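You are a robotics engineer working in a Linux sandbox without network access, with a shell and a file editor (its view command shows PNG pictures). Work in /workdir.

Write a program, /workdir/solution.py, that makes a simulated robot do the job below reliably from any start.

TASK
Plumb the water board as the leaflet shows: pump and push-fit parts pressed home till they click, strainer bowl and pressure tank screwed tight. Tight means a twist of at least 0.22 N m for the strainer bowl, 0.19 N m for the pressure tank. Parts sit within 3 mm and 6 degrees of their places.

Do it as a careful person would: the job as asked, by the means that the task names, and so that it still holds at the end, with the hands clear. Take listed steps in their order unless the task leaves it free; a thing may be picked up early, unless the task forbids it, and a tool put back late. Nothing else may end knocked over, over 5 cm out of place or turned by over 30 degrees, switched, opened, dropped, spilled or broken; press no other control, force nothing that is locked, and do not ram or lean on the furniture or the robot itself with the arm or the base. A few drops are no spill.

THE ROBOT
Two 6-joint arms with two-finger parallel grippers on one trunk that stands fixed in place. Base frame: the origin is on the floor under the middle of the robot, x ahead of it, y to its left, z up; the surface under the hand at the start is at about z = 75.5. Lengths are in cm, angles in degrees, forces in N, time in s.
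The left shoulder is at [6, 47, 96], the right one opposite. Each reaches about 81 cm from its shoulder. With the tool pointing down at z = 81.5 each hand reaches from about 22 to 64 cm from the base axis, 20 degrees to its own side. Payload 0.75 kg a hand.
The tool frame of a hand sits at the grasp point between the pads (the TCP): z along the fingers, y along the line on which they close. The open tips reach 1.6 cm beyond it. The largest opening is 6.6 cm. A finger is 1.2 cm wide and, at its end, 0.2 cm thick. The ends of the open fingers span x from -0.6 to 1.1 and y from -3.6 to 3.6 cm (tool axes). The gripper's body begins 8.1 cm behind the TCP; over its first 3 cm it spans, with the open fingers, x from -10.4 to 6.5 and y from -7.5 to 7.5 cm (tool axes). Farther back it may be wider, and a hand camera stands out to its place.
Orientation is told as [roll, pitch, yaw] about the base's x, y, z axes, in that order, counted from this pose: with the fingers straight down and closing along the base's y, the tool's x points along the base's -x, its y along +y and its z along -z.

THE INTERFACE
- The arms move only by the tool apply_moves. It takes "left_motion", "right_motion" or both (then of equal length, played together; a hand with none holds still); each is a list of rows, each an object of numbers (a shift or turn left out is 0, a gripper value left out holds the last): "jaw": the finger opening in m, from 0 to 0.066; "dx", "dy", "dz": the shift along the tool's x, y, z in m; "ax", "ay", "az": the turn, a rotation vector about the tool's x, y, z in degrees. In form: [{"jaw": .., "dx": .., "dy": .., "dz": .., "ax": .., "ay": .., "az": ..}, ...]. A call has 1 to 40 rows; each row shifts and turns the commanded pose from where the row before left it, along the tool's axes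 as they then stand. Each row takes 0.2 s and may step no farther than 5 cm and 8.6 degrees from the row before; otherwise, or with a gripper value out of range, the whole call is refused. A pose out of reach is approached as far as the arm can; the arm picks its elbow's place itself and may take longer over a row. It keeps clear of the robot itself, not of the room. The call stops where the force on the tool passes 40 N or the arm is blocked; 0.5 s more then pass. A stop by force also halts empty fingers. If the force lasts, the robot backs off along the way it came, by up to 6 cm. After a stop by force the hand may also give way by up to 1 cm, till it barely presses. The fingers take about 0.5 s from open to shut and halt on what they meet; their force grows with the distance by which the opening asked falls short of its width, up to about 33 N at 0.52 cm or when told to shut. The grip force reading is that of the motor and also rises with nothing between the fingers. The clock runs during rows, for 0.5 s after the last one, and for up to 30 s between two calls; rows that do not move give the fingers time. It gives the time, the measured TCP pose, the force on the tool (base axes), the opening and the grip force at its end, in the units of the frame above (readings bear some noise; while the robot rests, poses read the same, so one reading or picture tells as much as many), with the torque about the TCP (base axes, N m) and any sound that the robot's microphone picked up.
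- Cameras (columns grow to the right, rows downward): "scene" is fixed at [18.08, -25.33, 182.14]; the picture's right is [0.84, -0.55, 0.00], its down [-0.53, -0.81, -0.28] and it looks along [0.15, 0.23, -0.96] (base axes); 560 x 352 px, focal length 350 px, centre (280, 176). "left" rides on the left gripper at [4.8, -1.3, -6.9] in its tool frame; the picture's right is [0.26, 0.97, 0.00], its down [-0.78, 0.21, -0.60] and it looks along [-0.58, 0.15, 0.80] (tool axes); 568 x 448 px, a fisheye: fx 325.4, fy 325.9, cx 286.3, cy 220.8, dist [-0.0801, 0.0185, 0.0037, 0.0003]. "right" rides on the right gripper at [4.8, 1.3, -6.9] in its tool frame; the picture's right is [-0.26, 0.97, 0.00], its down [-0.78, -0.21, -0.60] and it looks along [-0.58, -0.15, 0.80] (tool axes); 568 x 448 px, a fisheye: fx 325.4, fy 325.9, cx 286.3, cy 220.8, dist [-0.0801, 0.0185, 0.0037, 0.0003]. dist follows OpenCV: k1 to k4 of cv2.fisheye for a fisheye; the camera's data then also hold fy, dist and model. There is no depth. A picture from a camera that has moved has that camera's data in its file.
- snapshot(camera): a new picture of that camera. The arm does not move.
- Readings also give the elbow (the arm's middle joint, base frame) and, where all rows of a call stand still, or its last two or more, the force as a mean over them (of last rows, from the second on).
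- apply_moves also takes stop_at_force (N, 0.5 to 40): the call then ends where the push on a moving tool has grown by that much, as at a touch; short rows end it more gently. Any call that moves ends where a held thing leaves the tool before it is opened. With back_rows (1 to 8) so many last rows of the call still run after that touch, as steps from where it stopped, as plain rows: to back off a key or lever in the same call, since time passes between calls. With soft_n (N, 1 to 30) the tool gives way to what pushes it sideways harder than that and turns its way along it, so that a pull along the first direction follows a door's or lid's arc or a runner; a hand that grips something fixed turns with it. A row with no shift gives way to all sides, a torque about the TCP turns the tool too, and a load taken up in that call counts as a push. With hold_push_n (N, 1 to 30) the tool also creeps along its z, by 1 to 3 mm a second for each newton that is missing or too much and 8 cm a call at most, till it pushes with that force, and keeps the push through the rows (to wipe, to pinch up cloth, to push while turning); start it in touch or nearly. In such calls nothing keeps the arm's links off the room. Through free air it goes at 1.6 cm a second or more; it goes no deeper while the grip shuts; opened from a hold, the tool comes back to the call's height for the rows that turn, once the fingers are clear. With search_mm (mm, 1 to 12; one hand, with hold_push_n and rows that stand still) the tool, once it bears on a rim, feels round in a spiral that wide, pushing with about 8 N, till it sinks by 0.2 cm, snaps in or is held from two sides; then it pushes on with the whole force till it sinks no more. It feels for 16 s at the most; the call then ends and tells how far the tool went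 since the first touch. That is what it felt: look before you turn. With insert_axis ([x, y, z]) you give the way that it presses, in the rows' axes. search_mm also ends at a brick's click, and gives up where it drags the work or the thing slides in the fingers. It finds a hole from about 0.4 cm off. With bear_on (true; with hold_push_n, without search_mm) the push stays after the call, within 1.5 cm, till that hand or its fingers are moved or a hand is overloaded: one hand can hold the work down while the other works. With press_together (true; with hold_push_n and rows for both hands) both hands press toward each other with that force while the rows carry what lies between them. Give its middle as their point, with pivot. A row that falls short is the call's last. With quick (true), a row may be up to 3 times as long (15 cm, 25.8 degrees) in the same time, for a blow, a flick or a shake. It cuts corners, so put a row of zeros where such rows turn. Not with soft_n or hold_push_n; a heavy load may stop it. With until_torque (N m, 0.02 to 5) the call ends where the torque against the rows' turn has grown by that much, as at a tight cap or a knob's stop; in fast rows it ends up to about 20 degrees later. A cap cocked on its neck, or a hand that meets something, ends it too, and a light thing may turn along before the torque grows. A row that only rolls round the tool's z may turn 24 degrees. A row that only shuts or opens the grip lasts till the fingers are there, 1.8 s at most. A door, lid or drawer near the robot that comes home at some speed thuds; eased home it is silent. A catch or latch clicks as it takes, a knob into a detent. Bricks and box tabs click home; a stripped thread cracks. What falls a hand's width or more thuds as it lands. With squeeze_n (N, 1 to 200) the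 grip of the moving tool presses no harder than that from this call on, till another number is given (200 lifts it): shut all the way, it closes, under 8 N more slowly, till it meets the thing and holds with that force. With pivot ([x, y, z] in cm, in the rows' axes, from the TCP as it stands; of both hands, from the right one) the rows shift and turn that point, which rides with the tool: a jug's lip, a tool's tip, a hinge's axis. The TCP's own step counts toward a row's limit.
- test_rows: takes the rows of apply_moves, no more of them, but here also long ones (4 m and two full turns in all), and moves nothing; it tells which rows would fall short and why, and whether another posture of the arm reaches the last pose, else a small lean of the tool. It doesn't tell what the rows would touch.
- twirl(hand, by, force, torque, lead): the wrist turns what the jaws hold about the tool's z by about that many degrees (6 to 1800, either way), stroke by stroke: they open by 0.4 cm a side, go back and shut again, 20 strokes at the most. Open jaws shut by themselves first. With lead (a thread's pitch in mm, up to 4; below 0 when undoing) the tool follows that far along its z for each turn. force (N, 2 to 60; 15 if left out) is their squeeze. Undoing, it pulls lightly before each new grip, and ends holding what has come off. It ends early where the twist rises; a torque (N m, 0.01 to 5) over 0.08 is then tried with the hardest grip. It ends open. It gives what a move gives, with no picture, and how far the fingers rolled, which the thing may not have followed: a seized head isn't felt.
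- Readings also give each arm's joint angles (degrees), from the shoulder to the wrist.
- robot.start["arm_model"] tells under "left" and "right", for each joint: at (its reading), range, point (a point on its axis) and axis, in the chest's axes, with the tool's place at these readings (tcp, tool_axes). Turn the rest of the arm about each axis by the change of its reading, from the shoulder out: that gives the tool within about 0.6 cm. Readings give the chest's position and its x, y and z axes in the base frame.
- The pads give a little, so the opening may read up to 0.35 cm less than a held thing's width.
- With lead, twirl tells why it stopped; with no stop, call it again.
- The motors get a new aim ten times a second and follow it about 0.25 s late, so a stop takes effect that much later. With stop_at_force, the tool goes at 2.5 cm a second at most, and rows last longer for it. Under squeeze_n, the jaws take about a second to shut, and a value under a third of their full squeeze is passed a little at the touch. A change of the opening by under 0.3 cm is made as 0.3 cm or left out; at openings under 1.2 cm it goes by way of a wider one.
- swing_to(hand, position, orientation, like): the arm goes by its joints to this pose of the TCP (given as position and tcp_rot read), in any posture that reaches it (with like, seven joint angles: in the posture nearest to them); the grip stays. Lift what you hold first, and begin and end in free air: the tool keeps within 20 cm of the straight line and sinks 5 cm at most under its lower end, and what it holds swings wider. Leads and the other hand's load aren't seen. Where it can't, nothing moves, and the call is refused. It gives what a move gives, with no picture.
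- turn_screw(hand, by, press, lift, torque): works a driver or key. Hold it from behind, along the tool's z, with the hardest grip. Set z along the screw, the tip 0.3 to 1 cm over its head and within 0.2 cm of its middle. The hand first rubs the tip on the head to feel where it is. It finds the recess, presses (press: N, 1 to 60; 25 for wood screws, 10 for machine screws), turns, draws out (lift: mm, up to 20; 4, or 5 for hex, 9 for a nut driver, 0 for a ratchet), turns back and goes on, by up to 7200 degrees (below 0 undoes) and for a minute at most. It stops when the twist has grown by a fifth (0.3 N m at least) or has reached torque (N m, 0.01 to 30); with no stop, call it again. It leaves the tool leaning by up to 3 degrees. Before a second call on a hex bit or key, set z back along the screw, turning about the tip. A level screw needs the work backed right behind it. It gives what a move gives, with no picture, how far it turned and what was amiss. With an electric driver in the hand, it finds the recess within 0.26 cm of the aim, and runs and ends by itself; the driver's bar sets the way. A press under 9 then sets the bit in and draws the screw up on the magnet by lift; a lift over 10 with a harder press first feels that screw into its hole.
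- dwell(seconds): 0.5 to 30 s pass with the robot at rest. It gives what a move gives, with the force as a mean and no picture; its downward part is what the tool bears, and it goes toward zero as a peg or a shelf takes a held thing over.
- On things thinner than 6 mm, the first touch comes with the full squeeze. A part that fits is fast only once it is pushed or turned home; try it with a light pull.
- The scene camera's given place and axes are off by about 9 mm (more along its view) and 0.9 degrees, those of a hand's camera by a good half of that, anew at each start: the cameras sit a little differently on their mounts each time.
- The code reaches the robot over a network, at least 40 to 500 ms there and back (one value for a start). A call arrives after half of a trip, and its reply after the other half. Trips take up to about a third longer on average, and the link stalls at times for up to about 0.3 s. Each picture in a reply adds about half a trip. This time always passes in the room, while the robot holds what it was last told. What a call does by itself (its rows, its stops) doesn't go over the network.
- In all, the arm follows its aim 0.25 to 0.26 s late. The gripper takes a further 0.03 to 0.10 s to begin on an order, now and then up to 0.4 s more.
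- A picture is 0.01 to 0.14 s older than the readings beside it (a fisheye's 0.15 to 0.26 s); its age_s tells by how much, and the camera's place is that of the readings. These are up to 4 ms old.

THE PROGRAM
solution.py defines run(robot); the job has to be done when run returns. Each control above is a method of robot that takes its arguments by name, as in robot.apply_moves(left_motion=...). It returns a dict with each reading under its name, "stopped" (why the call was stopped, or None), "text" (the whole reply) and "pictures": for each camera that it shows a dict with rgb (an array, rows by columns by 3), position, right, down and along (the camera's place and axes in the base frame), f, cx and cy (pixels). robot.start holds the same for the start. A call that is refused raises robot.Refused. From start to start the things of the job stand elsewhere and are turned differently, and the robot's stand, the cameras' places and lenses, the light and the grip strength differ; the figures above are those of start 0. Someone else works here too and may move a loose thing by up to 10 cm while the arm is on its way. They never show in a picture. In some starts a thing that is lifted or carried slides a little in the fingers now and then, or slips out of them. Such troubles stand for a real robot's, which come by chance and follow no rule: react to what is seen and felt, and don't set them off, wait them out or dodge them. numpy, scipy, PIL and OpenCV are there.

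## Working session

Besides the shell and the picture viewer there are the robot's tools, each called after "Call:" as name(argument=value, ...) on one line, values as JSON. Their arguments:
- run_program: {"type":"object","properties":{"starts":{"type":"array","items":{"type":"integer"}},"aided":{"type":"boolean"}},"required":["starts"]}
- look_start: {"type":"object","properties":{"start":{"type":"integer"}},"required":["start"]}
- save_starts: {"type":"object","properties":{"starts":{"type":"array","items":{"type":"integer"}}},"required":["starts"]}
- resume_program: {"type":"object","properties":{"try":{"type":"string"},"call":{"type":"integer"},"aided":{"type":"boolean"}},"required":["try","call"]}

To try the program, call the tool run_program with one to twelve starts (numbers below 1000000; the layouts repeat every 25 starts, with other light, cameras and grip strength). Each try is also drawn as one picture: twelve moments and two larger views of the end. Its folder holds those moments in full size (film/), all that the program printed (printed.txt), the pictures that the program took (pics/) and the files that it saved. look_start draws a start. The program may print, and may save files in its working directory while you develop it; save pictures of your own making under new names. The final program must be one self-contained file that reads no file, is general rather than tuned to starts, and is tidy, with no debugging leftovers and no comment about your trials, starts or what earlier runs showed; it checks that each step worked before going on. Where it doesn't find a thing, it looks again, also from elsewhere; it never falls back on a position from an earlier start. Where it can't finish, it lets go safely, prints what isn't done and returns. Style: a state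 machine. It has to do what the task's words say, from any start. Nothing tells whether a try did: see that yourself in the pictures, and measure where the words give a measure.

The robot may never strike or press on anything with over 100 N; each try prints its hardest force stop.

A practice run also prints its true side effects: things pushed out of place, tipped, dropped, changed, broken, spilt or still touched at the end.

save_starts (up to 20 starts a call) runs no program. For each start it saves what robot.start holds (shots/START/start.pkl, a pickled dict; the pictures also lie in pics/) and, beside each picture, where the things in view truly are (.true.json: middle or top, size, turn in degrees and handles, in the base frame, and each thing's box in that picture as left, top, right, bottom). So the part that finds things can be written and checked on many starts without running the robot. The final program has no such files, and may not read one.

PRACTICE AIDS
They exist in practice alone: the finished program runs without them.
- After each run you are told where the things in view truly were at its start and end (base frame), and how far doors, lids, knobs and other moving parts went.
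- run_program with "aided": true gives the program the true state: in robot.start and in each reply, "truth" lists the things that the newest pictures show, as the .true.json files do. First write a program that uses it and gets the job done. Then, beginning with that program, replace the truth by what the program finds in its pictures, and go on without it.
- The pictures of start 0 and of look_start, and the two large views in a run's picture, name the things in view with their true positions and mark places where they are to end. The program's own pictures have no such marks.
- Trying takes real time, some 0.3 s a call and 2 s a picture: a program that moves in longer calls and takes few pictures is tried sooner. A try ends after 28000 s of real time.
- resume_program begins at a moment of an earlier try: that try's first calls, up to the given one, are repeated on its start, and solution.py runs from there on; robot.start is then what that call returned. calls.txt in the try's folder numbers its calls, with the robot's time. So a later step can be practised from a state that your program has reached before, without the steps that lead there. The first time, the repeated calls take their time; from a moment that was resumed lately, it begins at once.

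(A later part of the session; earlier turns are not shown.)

```bash
cd /workdir && cat src/50_arm.py src/55_rig.py
```

```text
# ---------------------------------------------------------------- the arms

UPPER_ARM, FOREARM, HAND, BEND = np.hypot(30, 6), 30.0, 19.97, np.degrees(np.arctan2(30, 6))
FINGERS_DOWN = np.diag([-1.0, 1.0, -1.0])
WRIST_TO_TOOL = shift(HAND, 0, 0) @ turn(Y, -90) @ pose(FINGERS_DOWN)
JOINT_LIMITS = np.array([(-100, -85, 17, -165, 14, -168), (110, 71.3, 152, 165, 112, 168)], float)
PLAY = np.array([0.13, 0.65, 0.3, 0.08, 0.25, 0.17])           # degrees that friction holds each idle joint back
COMPLIANCE = np.array([0.27, 0.3, 0.19, 1.2, 0.6, 2.5])        # degrees that each joint gives per N m
ERROR_SPREAD = np.array([0.8, 0.4, 0.7, 2.8, 1.8, 2.4, 0.5, 0.3, 0.3, 0.3, 0.3, 0.2, 0.2, 0.08, 0.08, 0.08])
SHOULDER = np.eye(6)[1]
OPEN, FINGERTIP = 6.6, 1.6


def finger_shape(side):
    blade = [(x, side * y, z) for z, xs, ys in ((1.6, (-0.085, 0.955), (0, 0.01)), (-4, (-1.97, 2.05), (0.48, 2.59)))
             for x in xs for y in ys]
    return Shape([Hull(blade, BLACK), Rod((1.6, side * 0.54, -4), (1.6, side * 2.6, -4), 0.6, BLACK, trust=-1),
                  box((-2.6, 2.4), (side * 0.7, side * 3.3), (-9, -3.95), BLACK, trust=-1)], 0.12)


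FINGERS = {side: finger_shape(side) for side in (-1, 1)}


def finger_bodies(tool, width):
    return [Body('finger', shape, tool @ shift(0, side * width / 2, 0)) for side, shape in FINGERS.items()]


PALM = Shape([box((-2.6, 2.6), (-7.5, 7.5), (-12, -8), BLACK, trust=-1), box((2.6, 6.5), (-3, 3), (-12, -6.9), BLACK, trust=-1),
              Rod((0, 0, -9), (0, 0, -23), 3.6, BLACK, trust=-1)])


def finger_balls(width):
    """Balls (x, y, z, radius) that fill both fingers, in the tool frame."""
    balls = []
    for z in (1.5, 1.0, 0.4, -0.3, -1.2, -2.3, -3.6, -5.2, -7.0):
        back = 1.6 - z
        radius = min(0.08 + 0.16 * back, 1.15)
        xs = np.linspace(max(-0.085 - 0.336 * back, -2.7) + radius, 0.955 + 0.21 * back - radius, 3)
        balls += [(x, side * (width / 2 + 0.07 * back + radius), z, radius) for x in xs for side in (-1, 1)]
    return np.array(balls)


PALM_BALLS = np.array([(x, y, z, 1.1) for x in (-1.7, 1.7) for y in (-6.7, 6.7) for z in (-9, -10.6)]
                      + [(0, y, -9.9, 2.4) for y in (-5.7, -2.85, 0, 2.85, 5.7)]
                      + [(4.7, -1, -8, 2.1), (4.7, 1, -8, 2.1), (3.2, 0, -11, 2.3), (-8.2, -0.9, -12, 2.9), (-8.2, 0.9, -12, 2.9),
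                         (-4.2, 0, -13, 2.7), (0, 0, -13.5, 3.4), (0, 0, -17, 3.3), (0, 0, -20, 3.8)])


def hand_balls(width):
    return np.vstack([finger_balls(width), PALM_BALLS])


def placed(poses, balls):
    centres = carry(poses, balls[:, :3])
    return np.concatenate([centres, np.broadcast_to(balls[:, 3:], centres.shape[:-1] + (1,))], -1)


class Arm:
    """Kinematics of one arm. Joint angles are as read; poses are true unless they are called nominal."""

    def __init__(self, side, start):
        self.side, self.sign = side, 1 if side == 'right' else -1
        self.shoulder = np.array(start['chest position']) + (5.97, -47 * self.sign, 0.03)
        self.error = np.zeros(len(ERROR_SPREAD))
        self.load, self.grip, self.handle, self.bias = None, None, None, np.eye(4)
        self.read(start)
        self.trim, self.tried = np.zeros(6), []
        self.guess_aim()
        self.stated_mount = inverse(self.nominal(self.joints)) @ View(start['pictures'][side]).pose
        self.mount = self.stated_mount

    def read(self, reply):
        joints = np.delete(reply[f'{self.side}_joint angles'], 2)
        position = self.nominal(joints)[:3, 3]
        rates = self.jacobian(joints, position)[3:]
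        miss = reply[f'{self.side}_position'] - position
        self.joints = joints + rates.T @ np.linalg.solve(rates @ rates.T + 0.1 * np.eye(3), miss)
        self.width = reply[f'{self.side}_width']
        self.force = np.array(reply[f'{self.side}_contact_force'])
        self.torque = np.array(reply[f'{self.side}_ft_torque'])
        self.follow()

    def follow(self):
        """Keeps the load with the hand."""
        if self.load:
            self.load.pose = self.tool @ inverse(self.grip)

    def _links(self, joints):
        q = np.moveaxis(np.asarray(joints, float), -1, 0)
        upper = shift(self.shoulder) @ turn(Z, self.sign * q[0]) @ turn(Y, q[1] - BEND)
        elbow = upper @ shift(UPPER_ARM, 0, 0) @ turn(Y, q[2] - 90 + BEND)
        wrist = elbow @ shift(FOREARM, 0, 0) @ turn(X, self.sign * q[3])
        return elbow, wrist, wrist @ turn(Y, q[4]) @ turn(X, self.sign * q[5]) @ WRIST_TO_TOOL

    def nominal(self, joints):
        return self._links(joints)[2]

    def nominal_joints(self, tools):
        hand = tools @ inverse(WRIST_TO_TOOL)
        wrist = hand[..., :3, 3] - self.shoulder
        reach = norm(wrist)
        rise = np.degrees(np.arcsin(wrist[..., 2] / reach))
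        upper, lower = (np.degrees(np.arccos(np.clip((a * a + reach ** 2 - b * b) / (2 * a * reach), -1, 1)))
                        for a, b in ((UPPER_ARM, FOREARM), (FOREARM, UPPER_ARM)))
        m = inverse(turn(Z, heading(wrist)) @ turn(Y, lower - rise)) @ hand
        wrist_angles = np.degrees([self.sign * np.arctan2(m[..., 1, 0], -m[..., 2, 0]),
                                   np.arccos(np.clip(m[..., 0, 0], -1, 1)),
                                   self.sign * np.arctan2(m[..., 0, 1], m[..., 0, 2])])
        return np.stack([self.sign * heading(wrist), BEND - rise - upper, 90 - BEND + upper + lower, *wrist_angles], -1)

    def _ends(self, error):
        """How the arm's foot and its hand sit differently from the drawing."""
        foot = nudged(shift(self.shoulder), np.r_[error[9:11], 0, error[6:9]]) @ shift(-self.shoulder)
        return foot, nudged(np.eye(4), np.r_[error[11:13], 0, error[13:16]])

    def forward(self, joints, error=None):
        error = self.error if error is None else error
        foot, hand = self._ends(error)
        return foot @ self.nominal(joints + error[:6]) @ hand

    def solve(self, tools):
        foot, hand = self._ends(self.error)
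        return self.nominal_joints(inverse(foot) @ tools @ inverse(hand)) - self.error[:6]

    @property
    def tool(self):
        return self.forward(self.joints)

    @staticmethod
    def slack(joints):
        """Degrees left to the nearest joint limit."""
        return np.minimum(joints - JOINT_LIMITS[0], JOINT_LIMITS[1] - joints).min(-1)

    def jacobian(self, joints, point):
        """The turn of the hand (degrees) and the shift of a point on it for a degree at each joint."""
        elbow, wrist, tool = self._links(joints)
        axes = np.array([self.sign * Z, elbow[:3, 1], elbow[:3, 1], self.sign * wrist[:3, 0], wrist[:3, 1],
                         self.sign * tool[:3, 2]])
        origins = np.array([self.shoulder, self.shoulder, elbow[:3, 3]] + 3 * [wrist[:3, 3]])
        return np.c_[axes, np.radians(np.cross(axes, point - origins))].T

    def give(self, joints, force, point, torque=(0, 0, 0)):
        """How far the aim must lie beyond the joints for the hand to exert this force and torque."""
        return COMPLIANCE * (np.r_[torque, np.degrees(force) / 100] @ self.jacobian(joints, point))

    def softness(self, point, axis):
        """How far a point of the hand gives along the axis for each newton."""
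        return axis @ self.jacobian(self.joints, point)[3:] @ self.give(self.joints, axis, point)

    def arc(self, point):
        """How a point of the hand moves as the shoulder sinks by a degree."""
        return self.jacobian(self.joints, point)[3:, 1]

    def sag(self, joints):
        """How far the weight of the arm and its load bends each joint."""
        tool = self.nominal(joints)
        own = np.array([0, -0.25 - 0.025 * norm(tool[:2, 3] - self.shoulder[:2]), -0.2, 0, -0.1, 0])
        return own + self.give(joints, (self.load.weight if self.load else 0) * Z, tool[:3, 3])

    def lag(self, joints):
        """How far the aim lies beyond the joints at rest, friction aside."""
        return self.sag(joints) + self.trim

    def guess_aim(self):
        self.aim, self.aim_known = self.joints + self.lag(self.joints), False

    @property
    def play(self):
        """Degrees that friction holds each joint back; at the shoulder it grows with the weight."""
        return PLAY + 0.36 * SHOULDER * np.abs(self.sag(self.joints))

    @property
    def strain(self):
        """How far the aim pulls each joint against its friction and against what the hand touches."""
        return self.aim - self.joints - self.lag(self.joints)

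    def learn(self, slid):
        """Corrects the lag after a move in free air. slid is the way of each joint that has just slid slowly."""
        excess = self.strain - np.where(slid, self.play * slid, np.clip(self.strain, -self.play, self.play))
        self.trim = np.clip(self.trim + 0.3 * excess, -0.9, 0.9)

    def staleness(self, tools):
        """A cost for tool poses that are like those already tried with this part."""
        cost = np.zeros(tools.shape[:-2])
        for tool in self.tried:
            turned = np.degrees(np.arccos(np.clip(((tools[..., :3, :3] * tool[:3, :3]).sum((-2, -1)) - 1) / 2, -1, 1)))
            cost += 5 * np.exp(-(turned / 25) ** 2 - (norm(tools[..., :3, 3] - tool[:3, 3]) / 5) ** 2)
        return cost

    def balls(self, joints, width):
        """Balls that fill the hand and the arm at each of a stack of postures."""
        forearm = placed(self._links(joints)[0], np.array([(x, 0, 0, 3.6) for x in (0, 6, 12, 18, 24)]))
        return np.concatenate([placed(self.forward(joints), hand_balls(width)), forearm], -2)

    def rows_to(self, aims, pace=1.0):
        """Rows that take the aim through these postures, none longer than pace times the limit."""
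        rows = []
        for aim in aims:
            count = max(1, int(np.ceil(norm(aim - self.aim) / 30 / pace)))
            while True:
                poses = self.nominal(self.aim + np.linspace(0, 1, count + 1)[:, None] * (aim - self.aim))
                steps = inverse(poses[:-1]) @ poses[1:]
                turns = Rotation.from_matrix(steps[:, :3, :3]).as_rotvec(degrees=True)
                excess = max(norm(steps[:, :3, 3]).max() / 4.9, norm(turns).max() / 8.5) / pace
                if excess <= 1:
                    break
                count = max(count + 1, int(count * excess))
            rows += [dict(zip(('dx', 'dy', 'dz', 'ax', 'ay', 'az'), map(float, (*step[:3, 3] / 100, *rotation))))
                     for step, rotation in zip(steps, turns)]
            self.aim = aim
        return rows
# ---------------------------------------------------------------- moving among things

HOME = np.array([10, -25, 115, 0, 70, 0], float)
TRUNK = np.array([15.0, 82.0])           # the upper front edge of the robot's body: x and z


class Trouble(Exception):
    """A step can't go on as planned."""


class Halted(Trouble):
    """The robot has cut a move short."""


class NoWay(Trouble):
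    """There is no clear way to a place."""


class Twisted(Halted):
    """A turning hand has met the torque at which it was to stop."""


def ball_gaps(balls, others):
    """The smallest gap between each set of balls and one other set."""
    gaps = cdist(balls[..., :3].reshape(-1, 3), others[:, :3]) - others[:, 3]
    return (gaps.min(1).reshape(balls.shape[:-1]) - balls[..., 3]).min(-1)


class Rig:
    """Both arms, the things around them, and the moves that keep clear of those."""

    def __init__(self, robot):
        self.robot = robot
        self.left, self.right = self.arms = [Arm(side, robot.start) for side in ('left', 'right')]
        self.bodies = []
        self.heard = ''

    def other(self, arm):
        return self.right if arm is self.left else self.left

    # -- clearance

    @contextlib.contextmanager
    def minding(self, space):
        """Keeps the arms out of a space in which things may stand unseen."""
        self.bodies.append(space)
        try:
            yield
        finally:
            self.bodies.remove(space)

    def gaps(self, balls, skip=(), within=3.0):
        """The smallest gap between each set of balls and the trunk, the table or the things on it."""
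        flat = balls.reshape(-1, 4)
        trunk = norm(np.maximum(flat[:, [0, 2]] - TRUNK, 0)) - 3.5
        gaps = np.minimum(np.minimum(flat[:, 2] - TABLE, trunk) - flat[:, 3], within)
        for body in self.bodies:
            if body.pose is not None and body not in skip:
                near = np.flatnonzero(norm(flat[:, :3] - body.middle) - flat[:, 3] < body.shape.reach + gaps)
                if len(near):
                    gaps[near] = body.distance(flat[near, :3], gaps[near] + flat[near, 3]) - flat[near, 3]
        return gaps.reshape(balls.shape[:-1]).min(-1)

    def clearance(self, arm, postures, width, skip=()):
        """The gap between an arm with its load and everything else, at each of a stack of postures."""
        balls, other = arm.balls(postures, width), self.other(arm)
        if arm.load:
            marks = np.c_[carry(inverse(arm.grip), arm.load.shape.marks), np.zeros(len(arm.load.shape.marks))]
            balls = np.concatenate([balls, placed(arm.forward(postures), marks)], -2)
        gaps = self.gaps(balls, [arm.load, *skip])
        return gaps if other in skip else np.minimum(gaps, ball_gaps(balls, other.balls(other.joints, other.width)))

    def room(self, arm):
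        """The same where the arm is now."""
        return self.clearance(arm, arm.joints[None], arm.width)[0]

    # -- calls

    def play(self, arm, rows, **options):
        """Plays the rows; raises Trouble if the robot stops short."""
        for first in range(0, len(rows), 40):
            reply = self.robot.apply_moves(**{f'{arm.side}_motion': rows[first:first + 40]}, **options)
            self.hear(arm, reply)
            if any('dx' in row for row in rows) and any('out of reach' in key for key in reply):
                arm.guess_aim()
                raise Halted(f'the {arm.side} arm fell short')

    def hear(self, arm, reply):
        self.heard += reply.get('heard') or ''
        for each in self.arms:
            each.read(reply)
        if reason := reply['stopped']:
            for each in self.arms:
                each.guess_aim()
            raise (Twisted if 'torque' in reason else Halted)(f'the {arm.side} arm {reason}')

    def fix_aim(self, arm):
        """Tells the arm its aim outright if that is in doubt and there is room, as rows only ever shift it."""
        if arm.aim_known and (np.abs(arm.strain) < arm.play + 1.2)[:3].all() or self.room(arm) < 1:
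            return
        aim = arm.joints + arm.lag(arm.joints)
        tool = arm.nominal(aim)
        angles = Rotation.from_matrix(tool[:3, :3] @ FINGERS_DOWN).as_euler('xyz', degrees=True)
        with contextlib.suppress(self.robot.Refused):
            self.hear(arm, self.robot.swing_to(hand=arm.side, position=tool[:3, 3].tolist(), orientation=angles.tolist(),
                                               like=np.insert(arm.joints, 2, 0).tolist()))
            arm.aim, arm.aim_known = aim, True

    def move(self, arm, postures, pace=1.0, jaw=None, push=0, **options):
        """Moves through the postures, leading each joint by what its friction holds back, and pushing down so hard."""
        aims, here, lead = [], arm.joints, np.clip(arm.strain, -arm.play, arm.play)
        for posture in postures:
            extra = arm.give(posture, -push * Z, arm.nominal(posture)[:3, 3])
            way = posture - here + extra
            wanted = np.where(np.abs(way) > 0.03, arm.play * np.sign(way), lead)
            if pace < 0.5 and np.abs(wanted - lead).max() > 0.6:
                aims.append(here + arm.lag(here) + 0.15 * lead + 0.85 * wanted)
            aims.append(posture + arm.lag(posture) + wanted + extra)
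            here, lead = posture, wanted
        rows, before = arm.rows_to(aims, pace), arm.joints
        if jaw is not None:
            rows[max(len(rows) // 2, len(rows) - 4)]['jaw'] = jaw / 100
        self.play(arm, rows + [{}] * (pace > 0.1), **options, **({'quick': True} if pace > 1 else {}))
        return np.sign(lead) * ((arm.joints - before) * np.sign(lead) > 0.15)

    def line(self, arm, goal, pace=0.2):
        """Moves the tool straight to the goal."""
        start, step = arm.tool, offset(arm.tool, goal)
        count = int(np.ceil(max(norm(step[3:]) / 2.5, norm(step[:3]) / 8, 0.1)))
        postures = arm.solve(np.array([nudged(start, step * (k + 1) / count) for k in range(count)]))
        if arm.slack(postures).min() < -4:
            raise NoWay('a straight move is out of reach')
        self.move(arm, postures, pace)

    def nudge(self, arm, goal, point, axis, pace=0.08):
        """One small step that brings a point of the hand to where the goal has it; tells which joints slid.

        The shoulder is slow to reverse, so it keeps its way where a slight tilt or a slight miss
        along the axis allows it.
        """
        at = carry(arm.tool, point)
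        miss = np.r_[offset(arm.tool, goal)[:3], carry(goal, point) - at]
        weights = np.zeros((6, 6))
        weights[:3, :3], weights[3:, 3:] = np.eye(3) / 0.6, np.eye(3) / 0.03 - np.outer(axis, axis) * (1 / 0.03 - 1 / 0.12)
        matrix, options = weights @ arm.jacobian(arm.joints, at), []
        for free in ([0, 1, 2, 3, 4, 5], [0, 2, 3, 4, 5]):
            step = np.zeros(6)
            step[free] = np.linalg.lstsq(np.vstack([matrix[:, free], np.eye(len(free)) / 3]),
                                         np.r_[weights @ miss, np.zeros(len(free))], rcond=None)[0]
            options.append((norm(matrix @ step - weights @ miss) ** 2 + 5 * (step[1] * arm.strain[1] < 0), step))
        return self.move(arm, [arm.joints + min(options, key=lambda option: option[0])[1]], pace)

    def settle(self, arm, goal, point=PAD, axis=Z, within=0.06, tries=5):
        """Nudges the hand in free air till the point is at its goal, above all across the axis."""
        for _ in range(tries):
            miss = carry(goal, point) - carry(arm.tool, point)
            trace('settle', miss=miss, tilt=apart(arm.tool, goal)[1], strain=arm.strain, trim=arm.trim)
            if norm(np.cross(miss, axis)) < within and abs(miss @ axis) < 0.25 and apart(arm.tool, goal)[1] < 1.2:
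                return
            slid = self.nudge(arm, goal, point, axis)
            miss = carry(goal, point) - carry(arm.tool, point)
            if norm(miss - 0.5 * max(miss[2], 0) * Z) > 1.1:
                raise Trouble(f'something is in the way of the {arm.side} arm')
            arm.learn(slid)

    def creep(self, arm, goal, point, axis, stride, pace=0.08):
        """Advances along the axis to the goal in short steps that keep the course; False if something is in the way."""
        def left():
            return (carry(goal, point) - carry(arm.tool, point)) @ axis

        mark, lag = left(), max(6 * arm.softness(carry(arm.tool, point), axis), 0.25)
        while left() > 0.15:
            mark = max(mark - stride if mark > 1.3 * stride else min(mark - 0.15, 0), left() - max(stride, 1.2 * lag))
            slid = self.nudge(arm, shift(-mark * axis) @ goal, point, axis, pace)
            trace('creep', mark=mark, miss=carry(shift(-mark * axis) @ goal, point) - carry(arm.tool, point), F=arm.force, lag=lag)
            if left() > mark + lag or (axis[2] < -0.9 and arm.force[2] > 11 and left() > mark + 0.1):
                return False
            if left() < mark + 0.15:
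                arm.learn(slid)
        return True

    def sink(self, arm, point, by):
        """Lowers a point of the hand by so much, or till it touches, with the shoulder alone: the other joints move in jerks."""
        level, aim = carry(arm.tool, point)[2] - by, arm.aim - arm.strain
        aim[1] += arm.play[1]
        while arm.strain[1] < arm.play[1] + 0.6 and (at := carry(arm.tool, point))[2] > level:
            aim = aim + SHOULDER * min((level - at[2]) / arm.arc(at)[2] + 0.05, 0.3)
            self.play(arm, arm.rows_to([aim], 0.08) + [{}])
            trace('sink', left=carry(arm.tool, point)[2] - level, strain=arm.strain)

    def grip(self, arm, jaw, squeeze=200):
        """Works the fingers, and waits till they are at rest."""
        for _ in range(8):
            before = arm.width
            self.play(arm, [{'jaw': jaw / 100}] + [{}] * (1 if squeeze > 8 else 4), squeeze_n=squeeze)
            if squeeze > 8 or abs(arm.width - before) < 0.04:
                return

    def bear(self, arm, goal, force, point, pace=0.12):
        """Aims at the goal, and so far beyond it that the point of the hand pushes down with the force."""
        posture = arm.solve(goal)
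        push = arm.give(posture, -force * Z, carry(goal, point))
        lead = arm.play * np.clip((posture - arm.joints + push) / 0.1, -1, 1)
        self.play(arm, arm.rows_to([posture + arm.lag(posture) + lead + push], pace) + [{}])

    # -- routes

    def travel(self, arm, goal, jaw=None):
        """Goes to the posture by a clear route, after the other arm has made way if need be."""
        other, ends = self.other(arm), arm.joints + np.linspace(0.2, 1, 9)[:, None] * (goal - arm.joints)
        if not other.load and ball_gaps(arm.balls(ends, OPEN), other.balls(other.joints, other.width)).min() < 2:
            self.park(other)
        self.go(arm, goal, jaw)

    def go(self, arm, goal, jaw=None):
        """Takes a roomy route if there is one, by way of the arm's home if need be; else a narrow one slowly."""
        self.fix_aim(arm)
        for margin, pace in ((2.5, 0.8 if arm.load else 1.0), (1.5, 0.45), (0.7, 0.25)):
            for stops in ([arm.joints, goal], [arm.joints, HOME, goal]):
                legs = [self.route(arm, np.array(ends), max(arm.width, jaw or 0), margin) for ends in zip(stops, stops[1:])]
                if all(leg is not None for leg in legs):
                    self.move(arm, np.vstack(legs), pace, jaw)
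                    return self.fix_aim(arm)
        raise NoWay(f'no clear route for the {arm.side} arm')

    @staticmethod
    def waypoints(arm, ends):
        """Postures behind, above and round both ends of a route, and high over its middle."""
        random, lifts = np.random.default_rng(0), np.array([(0, -1, 0, 0, 0.5, 0), (0, -1.5, 1, 0, 0.3, 0)])
        backs = translations(np.outer((3, 6, 10, 16), -Z))
        found = [arm.solve(tool @ backs) for tool in arm.forward(ends)]
        found += [ends + size * lift for size in (4, 8, 14, 22, 32) for lift in lifts]
        found += [ends + random.normal(size=(2, 6)) * 5 + random.uniform(0, 12) * lifts[1] for _ in range(14)]
        found += [ends.mean(0) + random.normal(size=(12, 6)) * 15 + 35 * lifts[1]]
        return np.clip(np.vstack(found), *JOINT_LIMITS)

    def route(self, arm, ends, width, margin):
        """The shortest way between two postures that keeps the margin, except near its ends."""
        tips, room = arm.forward(ends)[:, :3, 3], self.clearance(arm, ends, width)

        def clear(postures):
            away = norm(arm.forward(postures)[:, None, :3, 3] - tips)
            wanted = np.minimum((np.minimum(room, 0.6 * margin) - 0.15 + 0.06 * margin * away).min(1), margin)
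            return self.clearance(arm, postures, width) >= wanted

        @functools.cache
        def passable(first, last):
            shares = np.linspace(0, 1, int(np.ceil(lengths[first, last] / 2)) + 2)[1:-1, None]
            return clear(nodes[first] + shares * (nodes[last] - nodes[first])).all()

        nodes = self.waypoints(arm, ends)
        nodes = np.vstack([ends, nodes[clear(nodes)]])
        lengths = np.abs(nodes - nodes[:, None]) @ (1.2, 1.2, 0.9, 0.3, 0.4, 0.2) + 2
        for _ in range(150):
            onward, path = dijkstra(lengths, indices=1, return_predecessors=True)[1], [0]
            if onward[0] < 0:
                break
            while path[-1] != 1:
                path.append(onward[path[-1]])
            blocked = next((edge for edge in zip(path, path[1:]) if not passable(*edge)), None)
            if not blocked:
                return nodes[path[1:]]
            lengths[blocked] = lengths[blocked[::-1]] = np.inf
        return None

    @staticmethod
    def is_parked(arm):
        return np.abs(arm.joints - HOME)[:3].max() < 5

    def park(self, arm):
        """Draws the arm up and out of the other's way."""
        if not self.is_parked(arm):
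            self.go(arm, HOME)
```

```bash
cd /workdir && cat src/20_solids.py src/40_fit.py
```

```text
# ---------------------------------------------------------------- solid models

MAX_FACES = 16


class Rod:
    """A cylinder or cone from a to b. trust weighs its edges in a fit; 0 only hides what is behind."""

    def __init__(self, a, b, radius, colour, cap=None, end_radius=None, trust=1.0, rims=(1, 1)):
        self.a = np.array(a, float)
        self.length = norm(np.array(b, float) - self.a)
        self.axis = unit(np.array(b, float) - self.a)
        self.radii = radius, radius if end_radius is None else end_radius
        self.colour, self.cap = colour, cap or colour
        self.trust, self.rims = trust, rims
        self.middle = self.a + self.axis * self.length / 2
        self.reach = np.hypot(self.length / 2, max(self.radii))

    def edges(self, eye, spacing):
        """Points, tangents and steps along the rims and along the outline seen from the eye."""
        u, v = across(self.axis)
        found = []
        for radius, height, wanted in zip(self.radii, (0, self.length), self.rims):
            if wanted:
                count = int(np.clip(round(6.28 * radius / spacing / 4) * 4, 12, 64))
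                t = np.linspace(0, 2 * np.pi, count, endpoint=False)[:, None]
                found.append((self.a + height * self.axis + radius * (np.cos(t) * u + np.sin(t) * v),
                              np.cos(t) * v - np.sin(t) * u, 6.28 * radius / count))
        count = int(min(round(self.length / spacing), 60))
        if count:
            e, slope = eye - self.a, (self.radii[1] - self.radii[0]) / self.length
            cosine = (self.radii[0] + slope * (e @ self.axis)) / (np.hypot(e @ u, e @ v) + 1e-9)
            heights = (np.arange(count)[:, None] + 0.5) * self.length / count
            for side in (-1, 1):
                t = np.arctan2(e @ v, e @ u) + side * np.arccos(np.clip(cosine, -1, 1))
                radial = np.cos(t) * u + np.sin(t) * v
                along = self.axis + slope * radial
                found.append((self.a + self.radii[0] * radial + heights * along,
                              np.tile(unit(along), (count, 1)), self.length / count))
        return found

    def distance(self, points):
        relative = points - self.middle
        height = relative @ self.axis
        radial = np.sqrt(np.maximum(dot(relative, relative) - height ** 2, 0))
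        radial = radial - np.interp(height, (-self.length / 2, self.length / 2), self.radii)
        axial = np.abs(height) - self.length / 2
        return np.hypot(np.maximum(radial, 0), np.maximum(axial, 0)) + np.minimum(np.maximum(radial, axial), 0)


class Hull:
    """A convex solid with flat faces; faces that look up have the cap's colour."""

    def __init__(self, corners, colour, cap=None, trust=1.0):
        self.corners = np.array(corners, float)
        self.colour, self.cap, self.trust = colour, cap or colour, trust
        hull = ConvexHull(self.corners)
        self.faces = hull.equations[np.unique(hull.equations.round(4) + 0.0, axis=0, return_index=True)[1]]
        on_face = np.abs(self.corners @ self.faces[:, :3].T + self.faces[:, 3]) < 1e-3
        self.lines = [(i, j) for i, j in itertools.combinations(sorted(hull.vertices), 2)
                      if (on_face[i] & on_face[j]).sum() >= 2]
        self.middle = self.corners.mean(0)
        self.reach = norm(self.corners - self.middle).max()

    def edges(self, eye, spacing):
        found = []
        for i, j in self.lines:
            line = self.corners[j] - self.corners[i]
            count = int(min(round(norm(line) / spacing), 40))
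            if count:
                found.append((self.corners[i] + (np.arange(count)[:, None] + 0.5) / count * line,
                              np.tile(unit(line), (count, 1)), norm(line) / count))
        return found

    def distance(self, points):
        return (points @ self.faces[:, :3].T + self.faces[:, 3]).max(-1)


def box(xs, ys, zs, colour, cap=None, trust=1.0):
    return Hull(list(itertools.product(xs, ys, zs)), colour, cap, trust)


def upright(x, y, z0, z1, radius, colour, cap=None, **options):
    return Rod((x, y, z0), (x, y, z1), radius, colour, cap, **options)


class Shape:
    """Solids that move together. A clear shape only veils what lies behind it."""

    def __init__(self, solids, spacing=0.3, clear=False):
        self.solids, self.spacing, self.clear = solids, spacing, clear
        rods = [s for s in solids if isinstance(s, Rod)]
        hulls = [s for s in solids if isinstance(s, Hull)]
        ordered = rods + hulls
        self.rod_count = len(rods)
        self.middles = np.array([s.middle for s in ordered])
        self.reaches = np.array([s.reach for s in ordered])
        self.colours = np.array([(s.colour, s.cap) for s in ordered], float)
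        self.trusts = np.array([s.trust for s in ordered], float)
        self.rods = np.array([(*s.a, *s.axis, s.length, *s.radii) for s in rods]).reshape(-1, 9)
        self.faces = np.array([np.resize(s.faces, (MAX_FACES, 4)) for s in hulls]).reshape(-1, MAX_FACES, 4)
        self.middle = (self.middles.min(0) + self.middles.max(0)) / 2
        self.reach = (norm(self.middles - self.middle) + self.reaches).max()

    def edges(self, eye):
        """Points, tangents, steps and trust of all edges that a fit may use."""
        found = [(p, t, np.full(len(p), step), np.full(len(p), s.trust))
                 for s in self.solids if s.trust > 0 for p, t, step in s.edges(eye, self.spacing)]
        return [np.concatenate(column) for column in zip(*found)]

    def distance(self, points, within):
        """Distance of each point from the shape; exact only where it is under within."""
        result = np.array(np.broadcast_to(within, len(points)), float)
        for solid in self.solids:
            near = np.flatnonzero(norm(points - solid.middle) - solid.reach < result)
            if len(near):
                result[near] = np.minimum(result[near], solid.distance(points[near]))
        return result

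    def marks(self):
        """Points spread evenly over the shape's edges."""
        points = np.vstack([self.edges(self.middle + 1000 * eye)[0] for eye in (X + 0.1 * Z, Y + 0.1 * Z)])
        chosen, gaps = [], norm(points - self.middle) + 100
        for _ in range(40):
            chosen.append(points[gaps.argmax()])
            gaps = np.minimum(gaps, norm(points - chosen[-1]))
        return np.array(chosen)

    def cast(self, eye, rays):
        """Depth, colour and trust of what each ray from the eye meets first."""
        towards = self.middles - eye
        along = rays @ towards.T
        ray, solid = np.nonzero((dot(towards, towards) - along ** 2 < self.reaches ** 2) & (along > -self.reaches))
        depth, cap = np.empty(len(ray)), np.empty(len(ray), int)
        rod = solid < self.rod_count
        with np.errstate(divide='ignore', invalid='ignore'):
            depth[rod], cap[rod] = self._meet_rods(eye, rays[ray[rod]], self.rods[solid[rod]])
            depth[~rod], cap[~rod] = self._meet_hulls(eye, rays[ray[~rod]], self.faces[solid[~rod] - self.rod_count])
        order = np.argsort(-depth)
        result = np.full(len(rays), np.inf), np.zeros((len(rays), 3)), np.zeros(len(rays))
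        for column, values in zip(result, (depth, self.colours[solid, cap], self.trusts[solid])):
            column[ray[order]] = values[order]
        return result

    @staticmethod
    def _meet_rods(eye, rays, rods):
        start, axis, length, r0, r1 = eye - rods[:, :3], rods[:, 3:6], *rods[:, 6:].T
        slope, h0, dh = (r1 - r0) / length, dot(start, axis), dot(rays, axis)
        radius = r0 - 0.002 + slope * h0
        a = 1 - dh ** 2 * (1 + slope ** 2)
        b = dot(start, rays) - h0 * dh - radius * slope * dh
        c = dot(start, start) - h0 ** 2 - radius ** 2
        side = (-b - np.sqrt(b * b - a * c)) / a
        height = h0 + side * dh
        side = np.where((side > 0) & (height >= 0) & (height <= length), side, np.inf)
        end = (np.where(dh < 0, length, 0) - h0) / dh
        end = np.where((end > 0) & (a * end ** 2 + 2 * b * end + c <= 0), end, np.inf)
        return np.minimum(side, end), (end < side) & (dh < 0)

    @staticmethod
    def _meet_hulls(eye, rays, faces):
        rate = dot(faces[..., :3], rays[:, None])
        t = -(faces[..., :3] @ eye + faces[..., 3] + 0.001) / rate
        entries = np.where(rate < 0, t, -np.inf)
        entry, leave = entries.max(1), np.where(rate >= 0, t, np.inf).min(1)
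        top = faces[np.arange(len(rays)), entries.argmax(1), 2] > 0.9
        return np.where((entry < leave) & (leave > 0), np.maximum(entry, 0), np.inf), top


class Body:
    """A shape at a pose."""

    def __init__(self, name, shape, at=None):
        self.name, self.shape, self.pose = name, shape, at

    @property
    def position(self):
        return self.pose[:3, 3]

    @property
    def middle(self):
        return carry(self.pose, self.shape.middle)

    def distance(self, points, within):
        return self.shape.distance(carry(inverse(self.pose), points), within)


def cast(bodies, eye, rays):
    """Depth, colour, trust and index of the body that each ray meets first."""
    depth, colour = np.full(len(rays), np.inf), np.tile(np.array(WOOD, float), (len(rays), 1))
    trust, index = np.ones(len(rays)), np.full(len(rays), -1)
    for i, body in enumerate(bodies):
        towards = body.middle - eye
        near = np.flatnonzero(towards @ towards - (rays @ towards) ** 2 < body.shape.reach ** 2)
        if len(near):
            d, c, t = body.shape.cast(carry(inverse(body.pose), eye), rays[near] @ body.pose[:3, :3])
            nearer = d < depth[near]
            hit = near[nearer]
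            depth[hit], colour[hit], trust[hit], index[hit] = d[nearer], c[nearer], t[nearer], i
    return depth, colour, trust, index
# ---------------------------------------------------------------- pictures and model fitting

TONE_AXES = np.array([[1 / 3, 1 / 3, 1 / 3], [1.0, -1.0, 0.0], [-0.7, -0.7, 1.4]]).T


def tone(rgb):
    """Log brightness and two log colour ratios; differences of these don't depend on the light."""
    return np.log(np.asarray(rgb, np.float32) + 14) @ TONE_AXES.astype(np.float32)


class View:
    """A picture with its lens and the pose of its camera."""

    def __init__(self, picture):
        self.rgb = np.ascontiguousarray(picture['rgb'][..., :3])
        self.pose = frame(picture['along'], picture['down'], picture['position'])
        self.focal = np.array([picture['f'], picture.get('fy', picture['f'])], float)
        self.centre = np.array([picture['cx'], picture['cy']], float)
        self.dist = np.array(picture['dist']) if picture.get('model') == 'fisheye' else None
        self.size = np.array(self.rgb.shape[1::-1])
        self.hand, self.blurred = [], {}

    @property
    def position(self):
        return self.pose[:3, 3]

    def _bend(self, theta):
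        if self.dist is None:
            return np.tan(np.minimum(theta, 1.5))
        return theta * np.polyval(np.r_[self.dist[::-1], 1], np.minimum(theta, 1.4) ** 2)

    def project(self, points):
        local = (points - self.position) @ self.pose[:3, :3]
        radius = np.hypot(local[..., 0], local[..., 1]) + 1e-9
        scale = self._bend(np.arctan2(radius, local[..., 2])) / radius
        return local[..., :2] * scale[..., None] * self.focal + self.centre

    def rays(self, pixels):
        flat = (pixels - self.centre) / self.focal
        radius = norm(flat) + 1e-9
        angles = np.linspace(0, 1.4, 400)
        theta = np.interp(radius, self._bend(angles), angles)
        local = np.concatenate([flat * (np.sin(theta) / radius)[..., None], np.cos(theta)[..., None]], -1)
        return local @ self.pose[:3, :3].T

    def shows(self, pixels, margin=4):
        inside = ((pixels > margin) & (pixels < self.size - 1 - margin)).all(-1)
        return inside & (norm(pixels - self.centre) < 0.97 * self.focal[0] - margin)

    def sample(self, pixels, image=None):
        grid = pixels.reshape(-1, pixels.shape[-2], 2).astype(np.float32)
        image = self.rgb.astype(np.float32) if image is None else image
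        values = cv2.remap(image, grid, None, cv2.INTER_LINEAR, borderMode=cv2.BORDER_REPLICATE)
        return values.reshape(pixels.shape[:-1] + image.shape[2:])

    def tones(self, blur):
        if blur not in self.blurred:
            self.blurred = {blur: cv2.GaussianBlur(tone(self.rgb), (0, 0), blur * 0.6)}
        return self.blurred[blur]

    def on_level(self, pixels, z):
        """Where the rays through these pixels meet the height z."""
        rays = self.rays(pixels)
        return self.position + rays * ((z - self.position[2]) / np.minimum(rays[..., 2], -1e-3))[..., None]


class Outline:
    """The edges of a body that should show in a view, with the colours on their two sides."""

    def __init__(self, view, body, others, hidden_by_hand=True):
        self.view, self.body = view, body
        scene = [body] + [b for b in [*others, *view.hand * hidden_by_hand] if b is not body and b.pose is not None]
        local, tangents, steps, trust = body.shape.edges(carry(inverse(body.pose), view.position))
        points = carry(body.pose, local)
        pixels = view.project(points)
        along = (view.project(points + 0.01 * tangents @ body.pose[:3, :3].T) - pixels) * 100
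        normals = unit(along)[:, ::-1] * (1, -1)
        weights = trust * np.minimum(norm(along) * steps / 5, 1)
        keep = np.flatnonzero(view.shows(pixels) & (weights > 0.02))
        probes = pixels[keep] + np.array([0, -1.0, 1.0])[:, None, None] * normals[keep]
        rays = view.rays(probes)
        rays[0] = unit(points[keep] - view.position)
        depth, colour, backing, index = cast(scene, view.position, rays.reshape(-1, 3))
        tones = tone(colour.reshape(3, -1, 3)[1:])
        own = index.reshape(3, -1)[1:] == 0
        good = ((depth[:len(keep)] > norm(points[keep] - view.position) - 0.03) & own.any(0)
                & (norm(tones[0] - tones[1]) > 0.12) & (backing.reshape(3, -1)[1:] >= 0).all(0))
        keep = keep[good]
        self.local, self.normals, self.weights = local[keep], normals[keep], weights[keep]
        self.tones, self.own = tones[:, good], own[:, good]

    def __len__(self):
        return len(self.local)

    def thin(self, count):
        """Keeps about so many samples, of equal weight."""
        total = np.cumsum(self.weights)
        keep = np.searchsorted(total, (np.arange(count) + 0.5) / count * total[-1])
        keep, self.weights = np.unique(keep, return_counts=True)
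        self.local, self.normals = self.local[keep], self.normals[keep]
        self.tones, self.own = self.tones[:, keep], self.own[:, keep]

    def points(self):
        return carry(self.body.pose, self.local)

    def likeness(self, before, after):
        """How well the tones on the two sides of an edge agree with the model, from 0 to 1.

        A clear thing veils what is behind it, and dims a light ground a little.
        """
        sides, shadow = self.tones, 0
        if self.body.shape.clear:
            behind, inside = (np.where(own[:, None], after, before) for own in (self.own[0], ~self.own[0]))
            dimmed, tint = behind[..., 0] - inside[..., 0], norm(behind[..., 1:] - inside[..., 1:])
            shadow = (0.7 * np.clip(dimmed / 0.08, 0, 1) * np.clip((0.6 - dimmed) / 0.2, 0, 1) * (behind[..., 0] > 4.7)
                      * np.exp(-0.5 * (tint / 0.3) ** 2))
            veiled = tone((np.exp(behind @ np.linalg.inv(TONE_AXES)) - 14 + VEIL) / 2)
            sides = [np.where(own[:, None], veiled, behind) for own in self.own]
        expected, seen = sides[0] - sides[1], before - after
        size, strength = norm(expected), dot(seen, unit(expected))
        score = np.clip(strength / np.clip(0.4 * size, 0.1, 0.45), 0, 1) * (strength / (norm(seen) + 1e-6)) ** 2
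        for side, tones, own in zip((before, after), sides, self.own):
            spread = np.where(own, 0.35, 0.7) + 0.3 * norm(tones[..., 1:])
            score = score * np.exp(-0.5 * (norm(side[..., 1:] - tones[..., 1:]) / spread) ** 2)
        return np.maximum(score, shadow)

    def search(self, reach):
        """Finds the candidate edges on a line across each sample."""
        self.pixels = self.view.project(self.points())
        steps = np.arange(-reach - 3, reach + 4.0)
        line = self.pixels + steps[:, None, None] * self.normals
        sideways = self.normals[:, ::-1] * (1, -1)
        profile = self.view.sample(np.stack([line - sideways, line, line + sideways])).mean(0)
        tones = tone(profile)
        score = self.likeness((tones[:-6] + 2 * tones[1:-5]) / 3, (2 * tones[5:-1] + tones[6:]) / 3)
        slope = norm(2 * (profile[3:-1] - profile[1:-3]) + 0.5 * (profile[4:] - profile[:-4]))
        left, here, right = slope[:-2], slope[1:-1], slope[2:]
        fine = 0.5 * (left - right) / np.minimum(left - 2 * here + right, -1e-6)
        self.offsets = steps[3:-3, None] + np.clip(fine, -0.5, 0.5)
        self.scores = np.where((here >= left) & (here > right) & self.view.shows(line[3:-3], 2), score, 0)

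    def match(self, spread):
        """Residual in pixels, weight and gradient by the point's position, for each sample."""
        points = self.points()
        pixels = self.view.project(points)
        misses = self.offsets - dot(pixels - self.pixels, self.normals)
        merit = self.scores * np.exp(-0.5 * (misses / spread) ** 2)
        best = merit.argmax(0), np.arange(len(self))
        gradient = dot(self.view.project(points + 0.01 * np.eye(3)[:, None]) - pixels, self.normals).T * 100
        share = merit[best] / (merit.sum(0) + 0.15)
        self.found = np.minimum(2 * merit[best], 1)
        return misses[best], self.weights * share, gradient, points


class Fit:
    """Moves free cameras and bodies till the models' edges lie on the pictures' edges.

    free maps each thing to the information matrix that ties it to the pose it starts from.
    """

    def __init__(self, views, bodies, free, others=(), spreads=(10, 5, 2.5, 1.3), anchors=None):
        self.things = list(free)
        self.anchors = {thing: thing.pose.copy() for thing in free} | (anchors or {})
        self.free = free
        scene = list(bodies) + [b for b in others if b not in bodies]
        for spread in spreads:
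            self.outlines = [Outline(view, body, scene) for view in views for body in bodies
                             if view in free or body in free]
            self.outlines = [o for o in self.outlines if len(o)]
            for outline in self.outlines:
                outline.search(int(2 * spread) + 2)
            for factor in (1, 0.85, 0.7, 0.7):
                self._step(max(spread * factor, 1.2))

    def _step(self, spread):
        size = 6 * len(self.things)
        self.seen, pull = np.zeros((size, size)), np.zeros(size)
        for outline in self.outlines:
            misses, weights, gradient, points = outline.match(spread)
            jacobian = np.zeros((len(outline), size))
            for thing, sign in ((outline.body, 1), (outline.view, -1)):
                if thing in self.free:
                    at = 6 * self.things.index(thing)
                    jacobian[:, at:at + 3] = sign * np.radians(np.cross(points - thing.position, gradient))
                    jacobian[:, at + 3:at + 6] = sign * gradient
            weighted = jacobian.T * weights / (0.8 * spread) ** 2
            self.seen += weighted @ jacobian
            pull += weighted @ misses
        self.information = self.seen.copy()
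        for i, thing in enumerate(self.things):
            block = slice(6 * i, 6 * i + 6)
            self.information[block, block] += self.free[thing]
            pull[block] += self.free[thing] @ offset(thing.pose, self.anchors[thing])
        for thing, step in zip(self.things, np.linalg.solve(self.information, pull).reshape(-1, 6)):
            thing.pose = nudged(thing.pose, step)

    def support(self, body=None, view=None):
        """Share of the expected edges that were found, and the number found."""
        chosen = [o for o in self.outlines if body in (None, o.body) and view in (None, o.view)]
        found = sum(o.weights @ o.found for o in chosen)
        return found / (sum(o.weights.sum() for o in chosen) + 1e-6), found


def edge_scores(outline, pixels, blur):
    """Mean likeness of the outline at each of a stack of pixel positions."""
    image = outline.view.tones(blur)
    sides = [outline.view.sample(pixels + side * blur * outline.normals, image) for side in (-1, 1)]
    score = outline.likeness(*sides) * outline.view.shows(pixels)
    return score @ outline.weights / outline.weights.sum()
```

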